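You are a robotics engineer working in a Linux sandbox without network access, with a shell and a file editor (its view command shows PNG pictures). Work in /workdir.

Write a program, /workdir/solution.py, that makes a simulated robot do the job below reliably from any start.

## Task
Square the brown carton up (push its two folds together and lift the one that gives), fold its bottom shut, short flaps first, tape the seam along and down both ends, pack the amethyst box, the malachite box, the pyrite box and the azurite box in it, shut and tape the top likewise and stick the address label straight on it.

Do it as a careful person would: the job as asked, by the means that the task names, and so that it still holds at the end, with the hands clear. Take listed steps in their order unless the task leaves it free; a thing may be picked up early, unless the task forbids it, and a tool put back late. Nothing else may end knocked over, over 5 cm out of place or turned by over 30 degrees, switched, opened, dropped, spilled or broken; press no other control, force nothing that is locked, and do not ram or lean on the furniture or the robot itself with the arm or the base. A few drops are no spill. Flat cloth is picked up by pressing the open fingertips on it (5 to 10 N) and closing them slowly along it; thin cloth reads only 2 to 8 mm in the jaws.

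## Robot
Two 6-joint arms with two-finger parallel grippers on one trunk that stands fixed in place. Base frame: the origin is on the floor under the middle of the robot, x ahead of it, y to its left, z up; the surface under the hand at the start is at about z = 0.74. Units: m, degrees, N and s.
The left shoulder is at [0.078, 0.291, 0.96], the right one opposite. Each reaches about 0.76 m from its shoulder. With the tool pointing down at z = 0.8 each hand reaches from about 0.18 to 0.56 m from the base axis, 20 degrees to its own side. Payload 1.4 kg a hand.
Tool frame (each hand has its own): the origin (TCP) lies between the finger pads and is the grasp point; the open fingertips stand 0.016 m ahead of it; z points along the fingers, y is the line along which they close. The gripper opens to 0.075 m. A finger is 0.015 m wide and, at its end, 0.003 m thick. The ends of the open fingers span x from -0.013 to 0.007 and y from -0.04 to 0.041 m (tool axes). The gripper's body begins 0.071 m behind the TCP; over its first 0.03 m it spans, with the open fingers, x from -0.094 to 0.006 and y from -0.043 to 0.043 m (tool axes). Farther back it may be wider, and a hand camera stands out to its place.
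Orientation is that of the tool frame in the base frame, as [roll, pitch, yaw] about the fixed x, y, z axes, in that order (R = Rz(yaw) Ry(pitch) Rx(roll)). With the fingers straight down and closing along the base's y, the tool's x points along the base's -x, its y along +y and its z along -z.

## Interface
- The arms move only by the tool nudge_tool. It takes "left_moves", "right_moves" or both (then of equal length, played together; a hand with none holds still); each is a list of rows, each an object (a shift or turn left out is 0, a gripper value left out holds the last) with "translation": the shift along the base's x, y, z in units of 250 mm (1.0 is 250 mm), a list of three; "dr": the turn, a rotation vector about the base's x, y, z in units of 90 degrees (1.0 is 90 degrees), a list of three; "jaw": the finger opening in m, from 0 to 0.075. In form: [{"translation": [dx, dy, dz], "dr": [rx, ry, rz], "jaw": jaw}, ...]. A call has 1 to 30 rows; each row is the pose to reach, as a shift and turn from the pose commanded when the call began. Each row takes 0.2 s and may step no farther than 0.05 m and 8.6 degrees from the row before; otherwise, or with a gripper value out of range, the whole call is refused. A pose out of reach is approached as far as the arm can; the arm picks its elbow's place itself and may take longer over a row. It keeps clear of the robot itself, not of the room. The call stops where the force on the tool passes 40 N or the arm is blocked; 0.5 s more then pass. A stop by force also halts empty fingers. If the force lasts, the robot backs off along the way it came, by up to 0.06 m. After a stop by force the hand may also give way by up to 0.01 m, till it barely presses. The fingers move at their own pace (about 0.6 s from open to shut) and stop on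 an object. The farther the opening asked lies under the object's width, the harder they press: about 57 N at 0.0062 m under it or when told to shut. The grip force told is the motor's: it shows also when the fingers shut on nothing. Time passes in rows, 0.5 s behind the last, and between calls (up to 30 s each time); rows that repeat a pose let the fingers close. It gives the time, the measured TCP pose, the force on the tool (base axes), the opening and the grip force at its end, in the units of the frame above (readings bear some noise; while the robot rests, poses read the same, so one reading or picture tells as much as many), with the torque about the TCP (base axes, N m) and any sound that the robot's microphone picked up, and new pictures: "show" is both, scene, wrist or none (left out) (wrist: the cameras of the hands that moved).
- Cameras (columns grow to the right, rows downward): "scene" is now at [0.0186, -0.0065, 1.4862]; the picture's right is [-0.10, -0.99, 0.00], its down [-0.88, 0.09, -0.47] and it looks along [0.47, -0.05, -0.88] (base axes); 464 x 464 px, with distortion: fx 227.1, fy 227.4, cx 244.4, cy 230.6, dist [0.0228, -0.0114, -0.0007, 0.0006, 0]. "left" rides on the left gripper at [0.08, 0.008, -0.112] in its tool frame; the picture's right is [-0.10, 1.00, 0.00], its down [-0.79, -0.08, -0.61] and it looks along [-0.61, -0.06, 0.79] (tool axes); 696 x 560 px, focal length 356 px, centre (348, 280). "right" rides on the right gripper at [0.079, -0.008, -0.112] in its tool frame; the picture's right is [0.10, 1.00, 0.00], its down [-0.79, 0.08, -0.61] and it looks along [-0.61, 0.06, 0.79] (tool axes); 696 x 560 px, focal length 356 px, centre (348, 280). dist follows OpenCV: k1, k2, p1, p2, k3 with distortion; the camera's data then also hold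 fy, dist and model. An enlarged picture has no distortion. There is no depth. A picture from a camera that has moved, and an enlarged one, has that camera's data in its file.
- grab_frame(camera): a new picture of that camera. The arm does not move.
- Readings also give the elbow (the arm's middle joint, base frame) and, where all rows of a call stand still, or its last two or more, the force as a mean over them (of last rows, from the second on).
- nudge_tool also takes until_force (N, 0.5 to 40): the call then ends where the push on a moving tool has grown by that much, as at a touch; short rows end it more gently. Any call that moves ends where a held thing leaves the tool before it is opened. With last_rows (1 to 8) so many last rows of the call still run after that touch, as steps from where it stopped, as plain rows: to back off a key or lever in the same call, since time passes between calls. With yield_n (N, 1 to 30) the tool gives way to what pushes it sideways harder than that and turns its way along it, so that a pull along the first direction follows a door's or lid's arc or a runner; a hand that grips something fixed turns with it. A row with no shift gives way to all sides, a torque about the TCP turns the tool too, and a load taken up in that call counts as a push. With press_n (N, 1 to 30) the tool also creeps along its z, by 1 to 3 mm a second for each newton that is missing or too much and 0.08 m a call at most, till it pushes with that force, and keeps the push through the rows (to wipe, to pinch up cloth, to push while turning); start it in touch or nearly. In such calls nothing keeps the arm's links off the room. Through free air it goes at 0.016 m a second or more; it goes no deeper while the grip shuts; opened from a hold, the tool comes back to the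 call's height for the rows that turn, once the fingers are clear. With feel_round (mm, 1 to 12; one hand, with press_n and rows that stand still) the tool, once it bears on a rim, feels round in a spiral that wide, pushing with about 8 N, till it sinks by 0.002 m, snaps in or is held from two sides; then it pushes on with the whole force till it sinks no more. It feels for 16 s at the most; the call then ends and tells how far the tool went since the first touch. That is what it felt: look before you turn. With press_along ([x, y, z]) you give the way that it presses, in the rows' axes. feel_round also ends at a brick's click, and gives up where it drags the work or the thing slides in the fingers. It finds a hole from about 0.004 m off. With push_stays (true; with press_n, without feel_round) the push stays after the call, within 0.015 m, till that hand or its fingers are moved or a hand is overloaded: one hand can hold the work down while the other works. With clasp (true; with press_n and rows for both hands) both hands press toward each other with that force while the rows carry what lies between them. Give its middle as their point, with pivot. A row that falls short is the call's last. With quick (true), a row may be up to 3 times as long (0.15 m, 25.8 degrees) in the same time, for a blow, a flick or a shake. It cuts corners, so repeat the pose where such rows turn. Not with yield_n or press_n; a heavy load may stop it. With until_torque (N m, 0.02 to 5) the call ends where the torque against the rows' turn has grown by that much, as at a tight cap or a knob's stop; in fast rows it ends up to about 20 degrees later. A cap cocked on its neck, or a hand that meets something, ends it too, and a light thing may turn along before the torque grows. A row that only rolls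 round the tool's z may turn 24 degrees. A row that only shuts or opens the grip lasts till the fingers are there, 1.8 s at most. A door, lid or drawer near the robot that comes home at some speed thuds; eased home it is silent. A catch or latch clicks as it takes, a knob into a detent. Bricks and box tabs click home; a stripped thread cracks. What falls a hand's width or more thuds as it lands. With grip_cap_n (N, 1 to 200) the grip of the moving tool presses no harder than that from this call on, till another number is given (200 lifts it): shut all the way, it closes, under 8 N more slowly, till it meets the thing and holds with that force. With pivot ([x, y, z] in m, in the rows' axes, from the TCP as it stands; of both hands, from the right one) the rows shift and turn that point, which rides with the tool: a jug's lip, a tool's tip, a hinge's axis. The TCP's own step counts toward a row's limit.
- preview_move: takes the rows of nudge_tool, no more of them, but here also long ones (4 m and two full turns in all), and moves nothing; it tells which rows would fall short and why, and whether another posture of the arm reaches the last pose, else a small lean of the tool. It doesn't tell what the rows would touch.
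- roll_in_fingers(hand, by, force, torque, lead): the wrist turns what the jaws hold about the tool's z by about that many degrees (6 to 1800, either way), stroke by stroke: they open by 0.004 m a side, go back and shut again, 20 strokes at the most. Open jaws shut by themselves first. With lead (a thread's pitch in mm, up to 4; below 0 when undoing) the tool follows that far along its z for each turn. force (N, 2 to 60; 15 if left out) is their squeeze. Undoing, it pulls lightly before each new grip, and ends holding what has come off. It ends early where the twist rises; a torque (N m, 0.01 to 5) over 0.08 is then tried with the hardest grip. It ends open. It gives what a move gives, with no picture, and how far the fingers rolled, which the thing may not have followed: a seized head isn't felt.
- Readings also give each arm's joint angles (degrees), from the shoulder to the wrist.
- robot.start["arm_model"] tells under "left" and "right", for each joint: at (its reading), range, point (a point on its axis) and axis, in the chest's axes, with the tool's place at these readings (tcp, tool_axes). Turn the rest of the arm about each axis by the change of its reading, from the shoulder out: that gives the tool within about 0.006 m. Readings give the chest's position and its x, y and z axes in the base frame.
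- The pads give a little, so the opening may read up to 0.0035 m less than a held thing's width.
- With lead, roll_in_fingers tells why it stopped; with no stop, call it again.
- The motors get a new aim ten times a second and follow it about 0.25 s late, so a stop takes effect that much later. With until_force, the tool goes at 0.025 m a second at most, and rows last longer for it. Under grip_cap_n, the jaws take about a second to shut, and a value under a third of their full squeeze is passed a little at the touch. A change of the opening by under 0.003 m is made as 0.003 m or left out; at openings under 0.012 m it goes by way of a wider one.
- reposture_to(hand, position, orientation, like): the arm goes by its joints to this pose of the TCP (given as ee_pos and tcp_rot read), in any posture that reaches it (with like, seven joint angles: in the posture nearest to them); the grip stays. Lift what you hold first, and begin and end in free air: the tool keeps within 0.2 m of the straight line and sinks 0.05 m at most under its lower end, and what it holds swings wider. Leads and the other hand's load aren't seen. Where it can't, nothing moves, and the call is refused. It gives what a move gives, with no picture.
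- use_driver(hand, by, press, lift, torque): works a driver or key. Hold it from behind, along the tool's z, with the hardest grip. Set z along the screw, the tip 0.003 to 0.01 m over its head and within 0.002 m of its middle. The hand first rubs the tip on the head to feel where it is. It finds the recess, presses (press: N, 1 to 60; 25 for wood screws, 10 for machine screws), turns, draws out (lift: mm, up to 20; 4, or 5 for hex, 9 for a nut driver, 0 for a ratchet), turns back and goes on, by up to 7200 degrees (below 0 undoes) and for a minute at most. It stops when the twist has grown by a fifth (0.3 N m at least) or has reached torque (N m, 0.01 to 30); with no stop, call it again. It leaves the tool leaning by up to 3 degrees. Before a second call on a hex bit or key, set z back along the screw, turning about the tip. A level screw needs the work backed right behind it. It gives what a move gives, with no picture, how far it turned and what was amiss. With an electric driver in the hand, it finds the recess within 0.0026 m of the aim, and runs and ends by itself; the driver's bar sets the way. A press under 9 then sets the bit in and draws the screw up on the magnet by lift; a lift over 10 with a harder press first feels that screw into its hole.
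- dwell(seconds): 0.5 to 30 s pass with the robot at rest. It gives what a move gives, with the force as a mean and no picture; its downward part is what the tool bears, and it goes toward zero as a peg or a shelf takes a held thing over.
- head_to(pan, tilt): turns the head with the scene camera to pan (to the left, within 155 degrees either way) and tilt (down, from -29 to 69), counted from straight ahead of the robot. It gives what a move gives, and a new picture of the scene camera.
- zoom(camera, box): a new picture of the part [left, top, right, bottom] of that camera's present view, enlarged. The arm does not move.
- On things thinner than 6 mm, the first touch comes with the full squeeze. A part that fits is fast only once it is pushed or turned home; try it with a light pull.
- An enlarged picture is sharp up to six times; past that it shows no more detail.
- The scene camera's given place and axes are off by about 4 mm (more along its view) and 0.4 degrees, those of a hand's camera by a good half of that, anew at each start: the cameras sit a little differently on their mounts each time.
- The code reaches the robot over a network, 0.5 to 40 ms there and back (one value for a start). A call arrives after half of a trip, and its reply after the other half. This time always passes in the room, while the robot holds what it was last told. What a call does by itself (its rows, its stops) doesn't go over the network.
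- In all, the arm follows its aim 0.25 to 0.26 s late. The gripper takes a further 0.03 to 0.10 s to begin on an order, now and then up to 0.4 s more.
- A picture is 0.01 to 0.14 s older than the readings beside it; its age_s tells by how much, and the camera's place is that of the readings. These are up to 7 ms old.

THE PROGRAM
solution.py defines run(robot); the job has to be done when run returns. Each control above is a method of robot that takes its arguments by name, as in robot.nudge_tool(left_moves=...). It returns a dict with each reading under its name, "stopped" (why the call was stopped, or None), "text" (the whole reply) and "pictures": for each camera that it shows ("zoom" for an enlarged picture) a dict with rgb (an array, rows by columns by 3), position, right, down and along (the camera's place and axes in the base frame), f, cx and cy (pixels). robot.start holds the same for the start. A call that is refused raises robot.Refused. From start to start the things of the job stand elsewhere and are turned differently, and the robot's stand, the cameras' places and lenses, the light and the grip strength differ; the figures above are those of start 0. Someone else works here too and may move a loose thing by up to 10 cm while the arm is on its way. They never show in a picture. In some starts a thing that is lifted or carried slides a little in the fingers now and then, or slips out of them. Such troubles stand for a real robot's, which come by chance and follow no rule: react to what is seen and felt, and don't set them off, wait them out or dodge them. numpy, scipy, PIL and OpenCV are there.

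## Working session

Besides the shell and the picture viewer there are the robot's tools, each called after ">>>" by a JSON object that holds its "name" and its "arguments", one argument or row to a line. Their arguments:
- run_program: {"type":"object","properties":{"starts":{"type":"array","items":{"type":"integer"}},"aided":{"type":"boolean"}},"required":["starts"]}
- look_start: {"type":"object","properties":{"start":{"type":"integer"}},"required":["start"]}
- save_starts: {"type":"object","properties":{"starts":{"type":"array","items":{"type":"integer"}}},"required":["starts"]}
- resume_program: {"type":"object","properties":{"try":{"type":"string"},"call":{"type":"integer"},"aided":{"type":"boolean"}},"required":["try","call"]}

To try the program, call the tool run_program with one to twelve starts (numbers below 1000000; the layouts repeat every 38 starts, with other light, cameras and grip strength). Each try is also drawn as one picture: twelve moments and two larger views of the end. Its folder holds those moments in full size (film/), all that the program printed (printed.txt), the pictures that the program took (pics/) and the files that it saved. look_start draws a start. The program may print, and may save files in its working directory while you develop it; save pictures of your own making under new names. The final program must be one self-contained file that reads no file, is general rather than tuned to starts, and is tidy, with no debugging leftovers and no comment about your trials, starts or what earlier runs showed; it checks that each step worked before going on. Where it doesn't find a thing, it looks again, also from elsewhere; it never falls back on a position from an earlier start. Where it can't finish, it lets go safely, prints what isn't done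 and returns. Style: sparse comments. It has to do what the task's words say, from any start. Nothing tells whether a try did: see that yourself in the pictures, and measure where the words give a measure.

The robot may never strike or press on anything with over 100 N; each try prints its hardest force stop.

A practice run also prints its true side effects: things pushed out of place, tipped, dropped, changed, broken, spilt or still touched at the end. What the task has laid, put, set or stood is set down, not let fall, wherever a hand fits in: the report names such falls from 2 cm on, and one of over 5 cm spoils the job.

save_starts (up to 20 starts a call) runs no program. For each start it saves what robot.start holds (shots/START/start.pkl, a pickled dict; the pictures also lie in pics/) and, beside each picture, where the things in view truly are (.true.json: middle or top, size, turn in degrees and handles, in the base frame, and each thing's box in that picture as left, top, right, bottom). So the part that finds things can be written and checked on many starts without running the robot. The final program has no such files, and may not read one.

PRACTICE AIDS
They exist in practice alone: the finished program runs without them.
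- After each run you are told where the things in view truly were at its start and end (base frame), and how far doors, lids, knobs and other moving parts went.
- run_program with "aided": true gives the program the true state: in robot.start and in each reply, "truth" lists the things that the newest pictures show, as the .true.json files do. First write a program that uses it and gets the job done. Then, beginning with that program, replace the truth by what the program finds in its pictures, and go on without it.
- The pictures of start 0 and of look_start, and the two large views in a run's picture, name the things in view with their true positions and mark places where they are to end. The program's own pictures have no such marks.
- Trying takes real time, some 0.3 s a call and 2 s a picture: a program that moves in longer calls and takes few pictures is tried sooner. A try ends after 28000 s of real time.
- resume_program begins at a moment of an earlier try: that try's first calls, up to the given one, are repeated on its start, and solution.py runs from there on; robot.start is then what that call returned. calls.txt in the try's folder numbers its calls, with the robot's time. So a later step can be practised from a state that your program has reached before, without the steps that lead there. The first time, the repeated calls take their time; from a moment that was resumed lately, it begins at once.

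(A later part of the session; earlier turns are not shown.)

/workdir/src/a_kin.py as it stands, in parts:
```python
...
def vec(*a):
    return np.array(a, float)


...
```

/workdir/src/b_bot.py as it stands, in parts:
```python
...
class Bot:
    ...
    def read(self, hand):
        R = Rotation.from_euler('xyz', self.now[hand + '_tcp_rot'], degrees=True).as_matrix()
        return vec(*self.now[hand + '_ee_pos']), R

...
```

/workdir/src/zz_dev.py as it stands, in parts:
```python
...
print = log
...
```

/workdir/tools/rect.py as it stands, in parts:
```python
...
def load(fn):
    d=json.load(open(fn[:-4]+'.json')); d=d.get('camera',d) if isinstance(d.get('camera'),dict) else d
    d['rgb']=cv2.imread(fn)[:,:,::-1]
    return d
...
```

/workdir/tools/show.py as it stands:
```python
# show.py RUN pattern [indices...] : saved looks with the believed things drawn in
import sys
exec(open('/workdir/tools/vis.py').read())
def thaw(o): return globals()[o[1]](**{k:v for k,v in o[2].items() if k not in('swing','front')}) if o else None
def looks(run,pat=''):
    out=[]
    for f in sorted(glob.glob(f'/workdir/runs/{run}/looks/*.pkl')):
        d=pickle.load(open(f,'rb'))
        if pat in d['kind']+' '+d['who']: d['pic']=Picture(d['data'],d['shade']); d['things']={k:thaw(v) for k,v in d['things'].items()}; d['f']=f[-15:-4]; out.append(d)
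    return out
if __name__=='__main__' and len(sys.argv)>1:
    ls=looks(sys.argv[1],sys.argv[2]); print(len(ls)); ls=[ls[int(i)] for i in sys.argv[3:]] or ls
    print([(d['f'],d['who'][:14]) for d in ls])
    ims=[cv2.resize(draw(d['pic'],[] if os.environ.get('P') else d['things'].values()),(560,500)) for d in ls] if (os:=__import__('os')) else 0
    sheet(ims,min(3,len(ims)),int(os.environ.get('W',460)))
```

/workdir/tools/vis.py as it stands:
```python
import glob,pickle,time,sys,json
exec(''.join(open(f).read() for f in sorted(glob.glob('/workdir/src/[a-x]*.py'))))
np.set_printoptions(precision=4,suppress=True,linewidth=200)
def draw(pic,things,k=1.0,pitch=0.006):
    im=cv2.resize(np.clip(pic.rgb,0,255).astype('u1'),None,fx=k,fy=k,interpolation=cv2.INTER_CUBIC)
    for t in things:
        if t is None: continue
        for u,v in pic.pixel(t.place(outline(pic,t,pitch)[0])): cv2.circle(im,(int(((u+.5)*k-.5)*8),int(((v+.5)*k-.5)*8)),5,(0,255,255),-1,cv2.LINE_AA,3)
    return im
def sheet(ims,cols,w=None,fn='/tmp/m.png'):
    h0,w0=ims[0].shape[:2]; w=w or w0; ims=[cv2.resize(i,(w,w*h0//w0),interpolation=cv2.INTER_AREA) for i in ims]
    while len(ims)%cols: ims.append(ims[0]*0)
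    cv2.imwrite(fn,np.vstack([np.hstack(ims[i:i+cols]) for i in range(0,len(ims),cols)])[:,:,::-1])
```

```bash
cd /workdir && sed -n '/== 5 fold_long/,/== 6/p' runs/093_start21/log.txt | cut -c1-170; awk '$1>=251 && $1<=305' runs/093_start21/moves.txt | cut -c1-200 | head -24; echo; sed -n '/== 15/,/== 16/p' runs/093_start33/log.txt | cut -c1-170; awk '$1>=1114 && $1<=1200' runs/093_start33/moves.txt | sed 's/ y[-0-9]* t[0-9]* W.*T[-?0-9/]*//' | cut -c1-170; grep -E "push_open|slide_flat" runs/093_start17/moves.txt | head -30 | cut -c1-170
```

```text
== 5 fold_long_flaps t=251.1
  258 see hover<take_by_ends<straigh bo[399 -121] y-1 s-3 sc0.52 err[3 0] C[400 -116 859] y-91 t90 W87 B100/101/-2/-2 T1/-0/?/?
  265 see straighten<fold_long_flaps bo[392 -119] y-4 s-3 sc0.50 err[2 0] C[394 -114 859] y-95 t90 W88 B100/101/-2/-2 T1/-0/?/?
   pinch 5.5 [(1.0, 0, 1), (-1.0, 20, 1)]
  271 see hover<fold_long_flaps bo[392 -119] y-4 s-3 sc0.51 err[2 0] C[394 -114 859] y-95 t90 W88 B100/101/-2/-2 T1/?/1/?
  310 see fold_long_flaps bo[396 -143] y-4 s-3 sc0.39 err[-2 -2] C[400 -136 907] y-96 t90 W? B?/101/-1/39 T?/0/1/?
  310 see fold_long_flaps bo[396 -143] y-5 s-3 sc0.41 err[-1 -2] C[400 -136 907] y-96 t90 W? B?/101/-1/39 T?/0/1/?
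   rim 0 0.47
   rim 2 0.11
  TROUBLE: a long flap still stands up
  320 see recognise<recover bo[395 -142] y-3 s-3 sc0.37 err[-2 -2] C[400 -136 907] y-96 t90 W? B?/101/-1/39 T?/0/1/?
  320 see recognise<recover bo[396 -141] y-3 s-3 sc0.41 err[-2 -0] C[400 -136 907] y-96 t90 W? B?/101/-1/39 T?/0/1/?
  320 see recognise<recover bo[397 -143] y-5 s-3 sc0.42 err[-0 -3] C[400 -136 907] y-96 t90 W? B?/101/-1/39 T?/0/1/?
  330 see hover<take_by_ends<straigh bo[396 -143] y-5 s-3 sc0.38 err[-1 -2] C[400 -136 859] y-96 t90 W90 B100/101/-1/39 T1/0/?/?
  330 see hover<take_by_ends<straigh bo[396 -143] y-5 s-3 sc0.42 err[-1 -2] C[400 -136 859] y-96 t90 W90 B100/101/-1/39 T1/0/?/?
  339 see straighten<fold_long_flaps bo[393 -116] y-5 s0 sc0.42 err[0 3] C[396 -113 859] y-95 t90 W88 B100/101/-1/39 T1/0/?/?
   pinch 4.5 [(1.0, 0, 1), (-1.0, 20, 1)]
  339 see fold_long_flaps bo[393 -116] y-5 s0 sc0.42 err[0 3] C[396 -113 859] y-95 t90 W88 B100/101/-1/39 T1/0/?/?
   rim 0 0.47
   rim 2 0.11
  343 see hover<fold_long_flaps bo[393 -116] y-5 s0 sc0.43 err[0 3] C[396 -113 859] y-95 t90 W88 B100/101/-1/39 T1/0/?/?
  382 see fold_long_flaps bo[420 -117] y-3 s0 sc0.54 err  y-94 t90 W? B?/101/43/? T?/0/1/?
   rim 0 0.04
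== 6 tape_end t=381.7
251 travel<travel<park<fold_short_ l[134 484 929] e[-2 0 -2] w74 r[147 -491 932] e[1 4 1] w74   y-91 t90 W? B?/101/-2/? T?/-0/1/? 
257 travel<travel<hover<take_by_en l[396 19 884] e[-3 3 -5] w0 r[407 -257 890] e[3 2 1] w0  C[400 -116 859] y-91 t90 W87 B100/101/-2/-2 T1/-0/?/? 
258 settle<hover<take_by_ends<stra l[398 15 888] e[-1 -1 -0] w0 r[404 -258 888] e[-0 0 -1] w0  C[400 -116 859] y-91 t90 W87 B100/101/-2/-2 T1/-0/?/? 
259 take_by_ends<straighten<fold_l l[402 11 865] e[3 0 6] w0 r[404 -255 862] e[-1 -1 3] w0  C[400 -116 859] y-91 t90 W87 B100/101/-2/-2 T1/-0/?/? 
260 settle<take_by_ends<straighten l[400 10 858] e[1 -0 -1] w0 r[403 -254 857] e[-2 -1 -1] w0  C[400 -116 859] y-91 t90 W87 B100/101/-2/-2 T1/-0/?/? 
262 take_by_ends<straighten<fold_l l[395 -12 857] e[-4 11 -10] w0 r[403 -233 855] e[-0 -11 -8] w0  C[400 -114 859] y-91 t90 W87 B100/101/-2/? T1/-0/1/? 
263 straighten<fold_long_flaps l[395 -11 856] e[-1 10 -10] w0 r[388 -232 856] e[1 -11 -7] w0  C[394 -114 859] y-95 t90 W88 B100/101/-2/? T1/-0/1/? 
264 let_go<straighten<fold_long_fl l[397 13 852] e[-3 -4 -7] w0 r[384 -257 856] e[-2 0 -2] w0  C[394 -114 859] y-95 t90 W88 B100/101/-2/? T1/-0/1/? 
265 let_go<straighten<fold_long_fl l[397 25 880] e[-3 -1 -8] w0 r[381 -266 885] e[-4 1 -4] w0  C[394 -114 859] y-95 t90 W88 B100/101/-2/-2 T1/-0/?/? 
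270 travel<travel<hover<fold_long_ l[330 16 954] e[-1 -4 -3] w40 r[445 -253 972] e[-5 2 -2] w40  C[394 -114 859] y-95 t90 W88 B100/101/-2/-2 T1/?/1/? 
271 settle<hover<fold_long_flaps l[331 20 954] e[-0 0 -3] w40 r[451 -253 973] e[0 2 -1] w40  C[394 -114 859] y-95 t90 W88 B100/101/-2/-2 T1/?/1/? 
272 fold_long_flaps l[330 6 956] e[-0 1 -1] w40 r[454 -243 965] e[1 -2 -3] w40  C[394 -114 859] y-95 t90 W88 B100/101/-2/-2 T1/?/1/? 
273 settle<fold_long_flaps r[452 -240 971] e[-0 0 2] w40  C[394 -114 859] y-95 t90 W88 B100/101/-2/-2 T1/?/1/? 
274 fold_long_flaps l[325 -28 958] e[-2 2 1] w40 r[459 -209 958] e[2 -1 1] w40  C[396 -138 859] y-90 t90 W88 B100/101/-1/-2 T1/-0/?/? 
275 settle<fold_long_flaps l[328 -30 958] e[0 -0 1] w40 r[457 -208 957] e[-0 0 0] w40  C[397 -140 859] y-90 t90 W88 B100/101/-1/-2 T1/-0/?/? 
277 fold_long_flaps l[329 -30 958] e[2 -1 1] w2 r[456 -207 957] e[-1 1 0] w3  C[403 -136 859] y-95 t90 W90 B100/101/-1/2 T1/0/?/? 
278 fold_long_flaps l[337 -32 955] e[0 -1 -1] w2 r[448 -206 959] e[-1 1 3] w3  C[400 -135 860] y-95 t89 W91 B100/101/-1/7 T1/0/?/? 
280 fold_long_flaps l[353 -34 948] e[1 -2 -2] w2 r[431 -204 960] e[-1 2 9] w4  C[398 -134 861] y-95 t88 W91 B100/101/-1/23 T1/0/?/? 
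281 fold_long_flaps l[367 -34 938] e[1 -1 -1] w2 r[417 -202 948] e[-2 3 9] w4  C[399 -134 860] y-95 t89 W91 B100/101/-1/46 T1/0/?/? 
283 fold_long_flaps l[375 -33 928] e[2 -0 -0] w2 r[409 -202 936] e[-3 3 8] w4  C[401 -134 859] y-95 t90 W91 B100/101/-1/62 T1/0/?/? 
284 fold_long_flaps l[378 -35 922] e[1 -2 5] w2 r[407 -203 933] e[-1 2 15] w6  C[403 -136 862] y-95 t90 W92 B100/104/-1/68 T1/0/?/? 
303 fold_long_flaps l[365 -33 940] e[2 -0 -3] w2 r[422 -204 949] e[0 1 7] w3  C[400 -136 860] y-96 t90 W91 B100/101/-1/39 T1/0/?/? 
304 fold_long_flaps l[364 -33 939] e[2 -0 -3] w20 r[421 -204 949] e[-0 1 6] w20  C[400 -136 859] y-96 t90 W90 B100/101/-1/39 T1/0/?/? 

== 15 tape_end t=1095.6
   gun 0.78 [1 -2 -3] 2
  1114 see stroke<tape_end up[400 -53] y6 s0 sc0.55 err[-1 1] C[396 -57 790] y-84 t90 W? B?/90/?/90 T100/99/89/91
  1127 see stroke<tape_end up[400 -53] y7 s0 sc0.50 err[1 2] C[394 -58 790] y-83 t90 W87 B90/?/90/? T100/99/89/91
   touch [47 46 37 30 23 24 24]
   roller [6 -7 0] [1 -5 9]
  1197 see end_is_taped<tape_end up[409 -56] y-1 s0 sc0.16 err  y-107 t90 W? B?/?/?/? T?/?/?/?
  1197 see end_is_taped<tape_end up[426 58] y-17 s0 sc0.43 err  y-107 t90 W? B?/?/?/? T?/?/?/?
   wall 0.004 -0.012 ......................##############################....
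  TROUBLE: the tape did not take
  1208 see recognise<recover up[424 60] y-17 s0 sc0.43 err  y-107 t90 W? B?/?/?/? T?/?/?/?
  1208 see recognise<recover up[424 60] y-17 s0 sc0.44 err  y-107 t90 W? B?/?/?/? T?/?/?/?
  1208 see recognise<recover up[425 58] y-18 s0 sc0.34 err  y-107 t90 W? B?/?/?/? T?/?/?/?
  1218 see hover<take_by_ends<straigh up[423 60] y-17 s0 sc0.42 err[-1 0] C[420 57 790] y-107 t90 W87 B90/90/?/? T100/99/90/90
  1226 see straighten<tape_end up[398 -69] y-5 s0 sc0.44 err[-1 1] C[394 -73 790] y-95 t90 W87 B90/90/?/? T100/99/90/90
   gun 0.76 [8 -4 -1] 1
   gun 0.77 [-4 -9 -2] 2
  1265 see stroke<tape_end up[398 -69] y-5 s0 sc0.45 err[-1 2] C[394 -73 790] y-95 t90 W? B?/90/?/90 T100/99/90/90
  1278 see stroke<tape_end up[397 -69] y-4 s0 sc0.42 err[-1 2] C[393 -73 790] y-94 t90 W87 B90/?/90/? T100/99/90/90
   touch [48 46 38 32 25 23 23]
   roller [12 -6 0] [8 -4 8]
  1344 see end_is_taped<tape_end up[397 -69] y-4 s0 sc0.40 err  y-94 t90 W? B?/?/?/? T?/99/?/?
   wall 0.008 -0.008 .##################################################...
   seam 0.44 0.47 0.49 0.52 0.54 0.54 0.55 0.59
== 16 stick_label t=1344.5
1114 travel<travel<stroke<tape_end r[442 -313 1082] e[-5 -1 -42] w22 R[213 3 49] C[396 -57 790] 
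1116 stroke<tape_end r[438 -272 1003] e[-10 -1 -41] w22 R[172 3 -29] C[396 -57 790] 
1121 travel<travel<stroke<tape_end l[397 -42 918] e[-2 0 -2] w75 R[171 3 -29] C[396 -57 790] 
1121 settle<stroke<tape_end l[399 -44 921] e[-0 -1 1] w75 R[171 3 -30] C[396 -57 790] 
1127 stroke<tape_end l[394 -32 853] e[45 -49 83] w38 R[171 3 -30] C[394 -58 790] 
1128 stroke<tape_end r[441 -261 1086] e[-6 -1 -45] w22 R[162 4 53] C[394 -58 790] 
1130 find_bias<stroke<tape_end r[433 -159 1079] e[-6 -3 -45] w22 R[59 6 47] C[394 -58 790] 
1130 find_bias<stroke<tape_end r[434 -158 1078] e[-5 -3 -38] w22 R[57 11 46] C[394 -58 790] 
1131 find_bias<stroke<tape_end r[433 -159 1069] e[-6 -4 -41] w22 R[58 9 37] C[394 -58 790] 
1132 find_bias<stroke<tape_end r[433 -158 1062] e[-6 -3 -40] w22 R[58 9 30] C[394 -58 790] 
1132 find_bias<stroke<tape_end r[434 -158 1056] e[-6 -3 -40] w22 R[58 9 23] C[394 -58 790] 
1133 find_bias<stroke<tape_end r[435 -158 1056] e[-6 -3 -33] w22 R[55 15 24] C[394 -58 790] 
1134 find_bias<stroke<tape_end r[436 -158 1056] e[-5 -3 -26] w22 R[53 20 24] C[394 -58 790] 
1135 find_bias<stroke<tape_end r[434 -163 1079] e[-6 -2 -43] w22 R[62 8 46] C[394 -58 790] 
1136 bring<set_on<stroke<tape_end r[431 -175 1070] e[-6 -2 -42] w22 l[393 -32 852] e[46 -50 83] w38 R[74 3 38] C[394 -58 790] 
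1139 set_on<stroke<tape_end r[430 -177 1053] e[7 5 22] w22 l[393 -32 852] e[46 -50 82] w38 R[77 -0 20] C[394 -58 790] 
1142 stroke<tape_end r[434 -240 1024] e[-9 -2 -40] w22 l[393 -32 852] e[46 -50 83] w38 R[142 -12 -8] C[394 -58 790] 
1143 bring<stroke<tape_end r[440 -241 996] e[-9 -2 -42] w22 l[393 -32 852] e[46 -50 83] w38 R[141 5 -37] C[394 -58 790] 
1145 stroke<tape_end r[444 -222 1020] e[5 -38 -26] w22 l[395 -35 855] e[35 -16 71] w38 R[121 26 -12] C[394 -57 790] 
1148 stroke<tape_end r[438 -220 1038] e[1 -35 -52] w22 l[395 -35 855] e[35 -16 71] w38 R[120 5 6] C[394 -57 790] 
1150 stroke<tape_end r[439 -226 1079] e[-4 -2 -45] w22 l[394 -33 853] e[46 -50 83] w38 R[128 7 46] C[394 -57 790] 
1151 bring<set_on<stroke<tape_end r[435 -204 1071] e[-4 -20 -42] w22 l[394 -33 853] e[46 -50 83] w38 R[119 7 35] C[394 -57 790] 
1152 bring<set_on<stroke<tape_end r[423 -188 1066] e[-5 -34 -48] w22 l[394 -33 853] e[46 -50 83] w38 R[113 -6 28] C[394 -57 790] 
1153 bring<set_on<stroke<tape_end r[425 -185 1070] e[-6 -31 -54] w22 l[394 -33 853] e[46 -50 83] w38 R[113 -9 33] C[394 -57 790] 
1157 set_on<stroke<tape_end r[423 -199 1016] e[-5 -7 -13] w22 l[394 -33 853] e[46 -51 83] w38 R[118 -33 -18] C[394 -57 790] 
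1160 stroke<tape_end r[419 -168 1016] e[-1 -30 -11] w22 l[394 -33 853] e[45 -45 82] w38 R[107 -32 -19] C[394 -57 790] 
1162 stroke<tape_end l[400 -40 875] e[2 2 -5] w38 R[72 -32 -18] C[403 -27 790] 
1167 travel<travel<park<stroke<tape l[155 500 930] e[5 -0 -0] w38 R[72 -32 -18] C[403 -27 790] 
1170 stroke<tape_end r[412 -83 1018] e[0 -11 -7] w22 R[14 -26 -18] C[411 21 790] 
1173 stroke<tape_end r[422 -90 1092] e[-5 -7 -42] w22 R[-5 4 58] C[420 57 790] 
1175 stroke<tape_end r[449 -305 1100] e[-6 -1 -43] w22 R[208 5 67]  
1181 travel<travel<put_gun<tape_end r[499 -493 782] e[-16 -6 -23] w22 R[363 225 -44]  
1183 put_gun<tape_end r[497 -493 751] e[-3 -3 -4] w22 R[362 223 -80]  
1185 grip<put_gun<tape_end r[497 -493 751] e[-3 -3 -4] w60   
1186 put_gun<tape_end r[500 -488 806] e[-1 1 -9] w60   
1192 travel<travel<end_is_taped<tap r[416 -169 879] e[2 -2 -5] w75  C[420 57 790] 
1193 settle<end_is_taped<tape_end r[412 -167 881] e[-2 -0 -3] w75  C[420 57 790] 
1197 travel<travel<park<end_is_tape l[154 499 930] e[4 -1 -0] w38 r[152 -484 932] e[-0 1 1] w75   
1200 draw_back<try_to<let_go_safely l[155 498 935] e[1 -1 -1] w38   
115 travel<travel<slide_flat<come_ l[265 4 783] e[-3 -0 -1] w12 r[326 -134 786] e[-1 0 1] w0  C[316 -57 746] y-67 t0 W2 B0/?/0/0 T0/?/0/0 
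115 settle<slide_flat<come_to_fold l[269 4 784] e[0 -0 -0] w0  C[316 -57 746] y-67 t0 W2 B0/?/0/0 T0/?/0/0 
117 slide_flat<come_to_folds<push_ l[271 5 754] e[2 -7 10] w0 r[327 -137 752] e[0 4 5] w0  C[316 -57 746] y-67 t0 W2 B0/?/0/0 T0/?/0/0 
121 slide_flat<come_to_folds<push_ l[351 -121 755] e[3 1 5] w0 r[353 -276 750] e[-2 8 5] w0  C[357 -172 747] y-75 t1 W2 B0/?/0/0 T0/?/0/0 
124 slide_flat<come_to_folds<push_ l[344 -113 790] e[1 1 -5] w0 r[340 -265 793] e[-3 0 -2] w0  C[356 -171 746] y-75 t0 W2 B0/?/0/0 T0/?/0/0 
127 settle<come_to_folds<push_open l[370 10 804] e[-0 1 0] w0 r[369 -393 804] e[-1 1 -1] w12  C[356 -171 746] y-75 t0 W2 B0/?/0/0 T0/?/0/0 
130 travel<travel<slide_flat<come_ l[313 -100 788] e[-2 2 3] w0 r[356 -247 786] e[2 1 1] w0  C[356 -171 746] y-75 t0 W2 B0/?/0/0 T0/?/0/0 
130 settle<slide_flat<come_to_fold l[316 -102 785] e[1 -0 0] w0  C[356 -171 746] y-75 t0 W2 B0/?/0/0 T0/?/0/0 
132 slide_flat<come_to_folds<push_ l[316 -101 752] e[5 -11 13] w0 r[353 -250 751] e[1 2 3] w0  C[356 -171 746] y-75 t0 W2 B0/?/0/0 T0/?/0/0 
134 slide_flat<come_to_folds<push_ l[345 -121 752] e[-5 0 1] w0 r[357 -272 752] e[0 11 6] w0  C[365 -186 746] y-79 t0 W2 B0/?/0/0 T0/?/0/0 
136 slide_flat<come_to_folds<push_ l[342 -113 790] e[-1 1 -5] w0 r[341 -267 790] e[-2 -2 -5] w0  C[364 -186 746] y-80 t0 W2 B0/?/0/0 T0/?/0/0 
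139 settle<come_to_folds<push_open l[370 8 805] e[0 -1 1] w0  C[364 -186 746] y-80 t0 W2 B0/?/0/0 T0/?/0/0 
141 travel<travel<slide_flat<come_ l[326 -113 790] e[-4 -0 5] w0 r[359 -261 785] e[2 -0 0] w1  C[364 -186 746] y-80 t0 W2 B0/?/0/0 T0/?/0/0 
142 settle<slide_flat<come_to_fold l[330 -113 785] e[0 -1 -0] w0  C[364 -186 746] y-80 t0 W2 B0/?/0/0 T0/?/0/0 
144 slide_flat<come_to_folds<push_ l[330 -109 751] e[5 -11 13] w0 r[357 -262 752] e[2 3 3] w1  C[364 -186 746] y-80 t0 W2 B0/?/0/0 T0/?/0/0 
146 slide_flat<come_to_folds<push_ l[330 -111 751] e[-7 -2 9] w0 r[354 -268 752] e[10 7 5] w0  C[365 -186 746] y-80 t0 W2 B0/?/0/0 T0/?/0/0 
148 slide_flat<come_to_folds<push_ l[341 -114 788] e[-2 -0 -7] w0 r[340 -266 791] e[-3 -1 -4] w1  C[365 -186 746] y-80 t0 W2 B0/?/0/0 T0/?/0/0 
151 settle<come_to_folds<push_open l[371 8 805] e[1 -1 1] w0 r[369 -392 803] e[-1 1 -3] w12  C[365 -186 746] y-80 t0 W2 B0/?/0/0 T0/?/0/0 
152 push_open<square_up l[335 12 759] e[1 -1 4] w0 r[391 -382 791] e[-14 0 33] w12  C[366 -180 746] y-79 t0 W2 B0/?/0/0 T0/?/0/0 
153 push_open<square_up l[336 12 743] e[2 -1 7] w0 r[391 -383 790] e[-14 0 52] w11  C[366 -180 746] y-79 t0 W2 B0/?/0/0 T0/?/0/0 
182 travel<travel<slide_flat<come_ l[327 -108 784] e[-2 0 -1] w0 r[359 -260 786] e[-1 -3 1] w0  C[366 -180 746] y-79 t0 W2 B0/?/0/0 T0/?/0/0 
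182 settle<slide_flat<come_to_fold r[359 -258 784] e[-1 -1 -1] w0  C[366 -180 746] y-79 t0 W2 B0/?/0/0 T0/?/0/0 
184 slide_flat<come_to_folds<push_ l[326 -107 751] e[2 -12 13] w0 r[360 -257 752] e[3 4 3] w0  C[366 -180 746] y-79 t0 W2 B0/?/0/0 T0/?/0/0 
187 slide_flat<come_to_folds<push_ l[334 -161 753] e[-3 -1 5] w0 r[352 -315 752] e[4 10 6] w0  C[359 -207 746] y-74 t0 W2 B0/?/0/0 T0/?/0/0 
189 slide_flat<come_to_folds<push_ l[338 -155 790] e[-5 -1 -5] w0 r[342 -303 792] e[-1 3 -2] w0  C[359 -206 746] y-75 t0 W2 B0/?/0/0 T0/?/0/0 
192 settle<come_to_folds<push_open l[369 -33 805] e[-1 -1 2] w0 r[371 -434 806] e[1 -0 -0] w12  C[359 -206 746] y-75 t0 W2 B0/?/0/0 T0/?/0/0 
194 travel<travel<slide_flat<come_ l[319 -135 790] e[-2 0 6] w0 r[359 -283 786] e[0 -1 1] w0  C[359 -206 746] y-75 t0 W2 B0/?/0/0 T0/?/0/0 
195 settle<slide_flat<come_to_fold l[321 -136 784] e[0 -1 -1] w0  C[359 -206 746] y-75 t0 W2 B0/?/0/0 T0/?/0/0 
197 slide_flat<come_to_folds<push_ l[322 -132 751] e[6 -11 14] w0 r[359 -284 752] e[2 2 3] w0  C[359 -206 746] y-75 t0 W2 B0/?/0/0 T0/?/0/0 
198 slide_flat<come_to_folds<push_ l[340 -160 754] e[-2 0 5] w0 r[355 -314 751] e[3 11 6] w0  C[358 -220 746] y-75 t1 W2 B0/?/0/0 T0/?/0/0 
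```

```bash
cd /workdir && cat > /tmp/q.py <<'EOF'
import sys; sys.argv=sys.argv[:1]
exec(open('/workdir/tools/show.py').read())
ims=[]
for r in ('093_start14','093_start33','092_start8','093_start2'):
    for d in looks(r,'stroke'):
        n=d['now']; t=[t for t in n.get('truth') or [] if 'gun' in t['name']]
        R=Rotation.from_euler('xyz', n['right_tcp_rot'], degrees=True).as_matrix()
        loc=((vec(*t[0]['centre'])-vec(*n['right_ee_pos']))@R*1000).round() if t else None
        print(r,n['t'],d['who'][:12],n['right_width'],n['right_grasp_force'],loc)
EOF
python3 /tmp/q.py; for s in 2 33 34; do grep -E "stroke<tape_end r.* l\[" runs/093_start$s/moves.txt | grep -v "bring\|set_on" | sed 's/.*R\[/[/; s/ C\[.*//' | tr '\n' ' '; echo; done
```

```text
093_start14 350.8 see_carton<s 0.0219 49.8 [ 44. -16.  -2.]
093_start14 352.4 stroke<tape_ 0.0219 49.9 [ 45. -13.  -2.]
093_start14 363.5 see_carton<s 0.0219 49.7 [ 44. -14.  -2.]
093_start14 494.6 see_carton<s 0.0219 49.8 [ 42. -16.  -4.]
093_start14 496.4 stroke<tape_ 0.0219 49.9 [ 44. -13.  -3.]
093_start14 507.5 see_carton<s 0.0219 50.1 [ 43. -13.  -3.]
093_start14 1031.2 see_carton<s 0.0219 50.6 [ 37. -16.  -6.]
093_start14 1032.8 stroke<tape_ 0.0232 0.1 [146.   6.  -5.]
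093_start33 274.1 see_carton<s 0.0219 59.8 [ 67. -17.  11.]
093_start33 275.6 stroke<tape_ 0.0219 60.1 [ 68. -18.  12.]
093_start33 287.1 see_carton<s 0.0219 60.0 [ 68. -17.  11.]
093_start33 442.0 see_carton<s 0.0219 60.1 [ 66. -17.  13.]
093_start33 443.5 stroke<tape_ 0.0219 60.2 [ 66. -18.  13.]
093_start33 454.2 see_carton<s 0.0219 59.9 [ 66. -18.  13.]
093_start33 562.4 see_carton<s 0.0219 59.6 [ 65. -18.  11.]
093_start33 563.8 stroke<tape_ 0.0219 59.9 [ 65. -19.  11.]
093_start33 575.0 see_carton<s 0.0219 59.9 [ 65. -18.  10.]
093_start33 991.9 see_carton<s 0.0219 59.9 [ 63. -17.  14.]
093_start33 993.4 stroke<tape_ 0.0219 60.4 [ 63. -18.  15.]
093_start33 1004.1 see_carton<s 0.0219 60.2 [ 63. -18.  14.]
093_start33 1114.0 see_carton<s 0.0219 60.1 [ 64. -18.  12.]
093_start33 1115.5 stroke<tape_ 0.0219 60.1 [ 64. -18.  12.]
093_start33 1126.7 see_carton<s 0.0219 59.7 [ 64. -17.  12.]
093_start33 1264.6 see_carton<s 0.0219 59.4 [ 65. -17.  11.]
093_start33 1266.1 stroke<tape_ 0.0219 60.3 [ 64. -18.  12.]
093_start33 1277.5 see_carton<s 0.0219 60.0 [ 65. -18.  12.]
092_start8 322.9 see_carton<s 0.0218 58.4 [ 42. -22.  -1.]
092_start8 324.4 stroke<tape_ 0.0218 57.8 [ 43. -20.   0.]
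092_start8 335.0 see_carton<s 0.0218 57.7 [ 43. -21.  -1.]
092_start8 441.8 see_carton<s 0.0218 57.7 [ 38. -23.   3.]
092_start8 443.2 stroke<tape_ 0.0218 58.6 [ 39. -21.   4.]
092_start8 454.9 see_carton<s 0.0218 57.9 [ 38. -21.   4.]
093_start2 284.8 see_carton<s 0.0219 55.0 [ 73. -15.  11.]
093_start2 286.2 stroke<tape_ 0.0219 55.2 [ 72. -15.  11.]
093_start2 296.5 see_carton<s 0.0219 55.0 [ 73. -16.  11.]
093_start2 424.9 see_carton<s 0.0219 55.2 [ 72. -16.  13.]
093_start2 426.4 stroke<tape_ 0.0219 55.3 [ 70. -17.  14.]
093_start2 436.9 see_carton<s 0.0219 55.0 [ 70. -16.  13.]
093_start2 877.3 see_carton<s 0.0219 54.8 [ 72. -14.  12.]
093_start2 878.8 stroke<tape_ 0.0219 54.4 [ 72. -15.  12.]
093_start2 890.0 see_carton<s 0.0219 54.9 [ 72. -16.  11.]
093_start2 1022.8 see_carton<s 0.0219 54.9 [ 75. -14.  10.]
093_start2 1024.3 stroke<tape_ 0.0219 55.4 [ 74. -16.  11.]
093_start2 1035.5 see_carton<s 0.0219 54.5 [ 74. -16.  11.]
[158 7 -9] [130 18 -32] [130 16 6] [140 20 52] [48 13 22] [152 -3 -9] [131 11 -34] [130 12 3] [137 14 51] [44 7 21] [158 3 -5] [133 14 -34] [133 13 6] [142 16 48] [50 9 21] [157 5 -6] [134 14 -35] [134 13 4] [143 16 48] [47 10 22] 
[141 -7 -5] [115 10 -29] [115 6 9] [123 11 53] [35 7 25] [141 -9 -6] [115 6 -32] [115 4 5] [124 10 51] [34 5 24] [140 -7 -5] [117 8 -32] [118 5 4] [122 9 52] [35 4 22] [143 -10 -7] [116 5 -34] [116 5 6] [126 8 49] [36 2 20] [142 -12 -8] [121 26 -12] [120 5 6] [128 7 46] [107 -32 -19] [141 -3 -9] [115 10 -37] [115 10 4] [123 13 47] [34 10 21] 
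[131 9 2] [106 21 -24] [104 17 12] [112 26 61] [28 17 30] [123 7 3] [105 21 -24] [103 17 10] [107 24 62] [21 15 28] [129 -14 -1] [106 4 -30] [106 -0 6] [113 5 50] [22 1 26] [126 -10 3] [106 8 -24] [105 4 13] [112 9 59] [25 2 30] 
```

```bash
cd /workdir && grep -H "  cam" runs/0[89]*/log.txt | sed 's/runs.[0-9]*_start//; s/.log.txt//' | awk -F: '{k=$1%38; a[k]=$2} END{for(k in a) print k, a[k]}' | sort -n | cut -c1-120; python3 -c "
import pickle,numpy as np
g=pickle.load(open('tools/guns.pkl','rb')); print({k:(np.round(v[0][:2],2).tolist(),round(v[1])) for k,v in sorted(g.items())})"
```

```text
0   cam [-5 -1] flat [372 -192] 8 False spot [340 -130] edge 0.21 gun [534 -539] 5
1   cam [5 2] flat [456 -143] 7 False spot [370 -80] edge 0.25 gun [516 -538] 3
2   cam [-9 -6] flat [520 -68] 3 False spot [450 -40] edge 0.36 gun [599 -492] 11
4   cam [3 -4] flat [425 -102] 0 False spot [370 -70] edge 0.29 gun [459 -404] 11
5   cam [0 6] flat [402 -237] -23 False spot [370 -110] edge 0.25 gun [515 -501] 3
7   cam [1 5] flat [459 -143] 13 True spot [340 -140] edge 0.25 gun [479 -500] 35
8   cam [-8 -3] flat [470 -224] -38 False spot [400 -70] edge 0.31 gun [571 -428] 32
10   cam [4 -1] flat [433 -214] 7 False spot [400 -80] edge 0.31 gun [564 -498] -14
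12   cam [0 -2] flat [374 -174] 20 False spot [370 -110] edge 0.2 gun [517 -420] 35
14   cam [10 -1] flat [487 -234] -4 False spot [380 -70] edge 0.29 gun [514 -523] 3
17   cam [-8 -4] flat [322 -53] 23 False spot [370 -70] edge 0.2 gun [392 -324] 4
20   cam [-4 -3] flat [442 -156] 1 False spot [370 -90] edge 0.26 gun [594 -474] -7
21   cam [3 5] flat [468 -204] -7 False spot [390 -120] edge 0.3 gun [589 -500] 7
25   cam [-14 1] flat [395 -157] 0 False spot [370 -70] edge 0.22 gun [429 -457] 11
33   cam [-5 -3] flat [486 -151] 0 False spot [400 -70] edge 0.31 gun [520 -447] 11
34   cam [-4 1] flat [481 -299] 15 False spot [440 -70] edge 0.35 gun [558 -540] 8
{0: ([0.5, -0.48], 20), 1: ([0.5, -0.48], 20), 2: ([0.5, -0.48], 20), 3: ([0.5, -0.48], 20), 4: ([0.5, -0.48], 20), 5: ([0.5, -0.48], 20), 6: ([0.33, -0.52], 20), 7: ([0.5, -0.48], 20), 8: ([0.5, -0.48], 20), 9: ([0.43, -0.58], 20), 10: ([0.5, -0.48], 20), 11: ([0.5, -0.48], 20), 12: ([0.5, -0.48], 20), 13: ([0.5, -0.48], 20), 14: ([0.5, -0.48], 20), 15: ([0.5, -0.48], 20), 16: ([0.34, -0.54], 20), 17: ([0.5, -0.48], 20), 18: ([0.46, -0.5], 12), 19: ([0.45, -0.55], 20), 20: ([0.5, -0.48], 20), 21: ([0.5, -0.48], 20), 22: ([0.5, -0.48], 20), 23: ([0.5, -0.48], 20), 24: ([0.38, -0.47], 20), 25: ([0.5, -0.48], 20), 26: ([0.5, -0.48], 20), 27: ([0.47, -0.44], 11), 28: ([0.5, -0.48], 20), 29: ([0.46, -0.53], 18), 30: ([0.28, -0.52], 20), 31: ([0.47, -0.35], 20), 32: ([0.5, -0.48], 20), 33: ([0.5, -0.48], 20), 34: ([0.56, -0.54], 20), 35: ([0.5, -0.48], 20), 36: ([0.5, -0.48], 20), 37: ([0.5, -0.48], 20)}
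```

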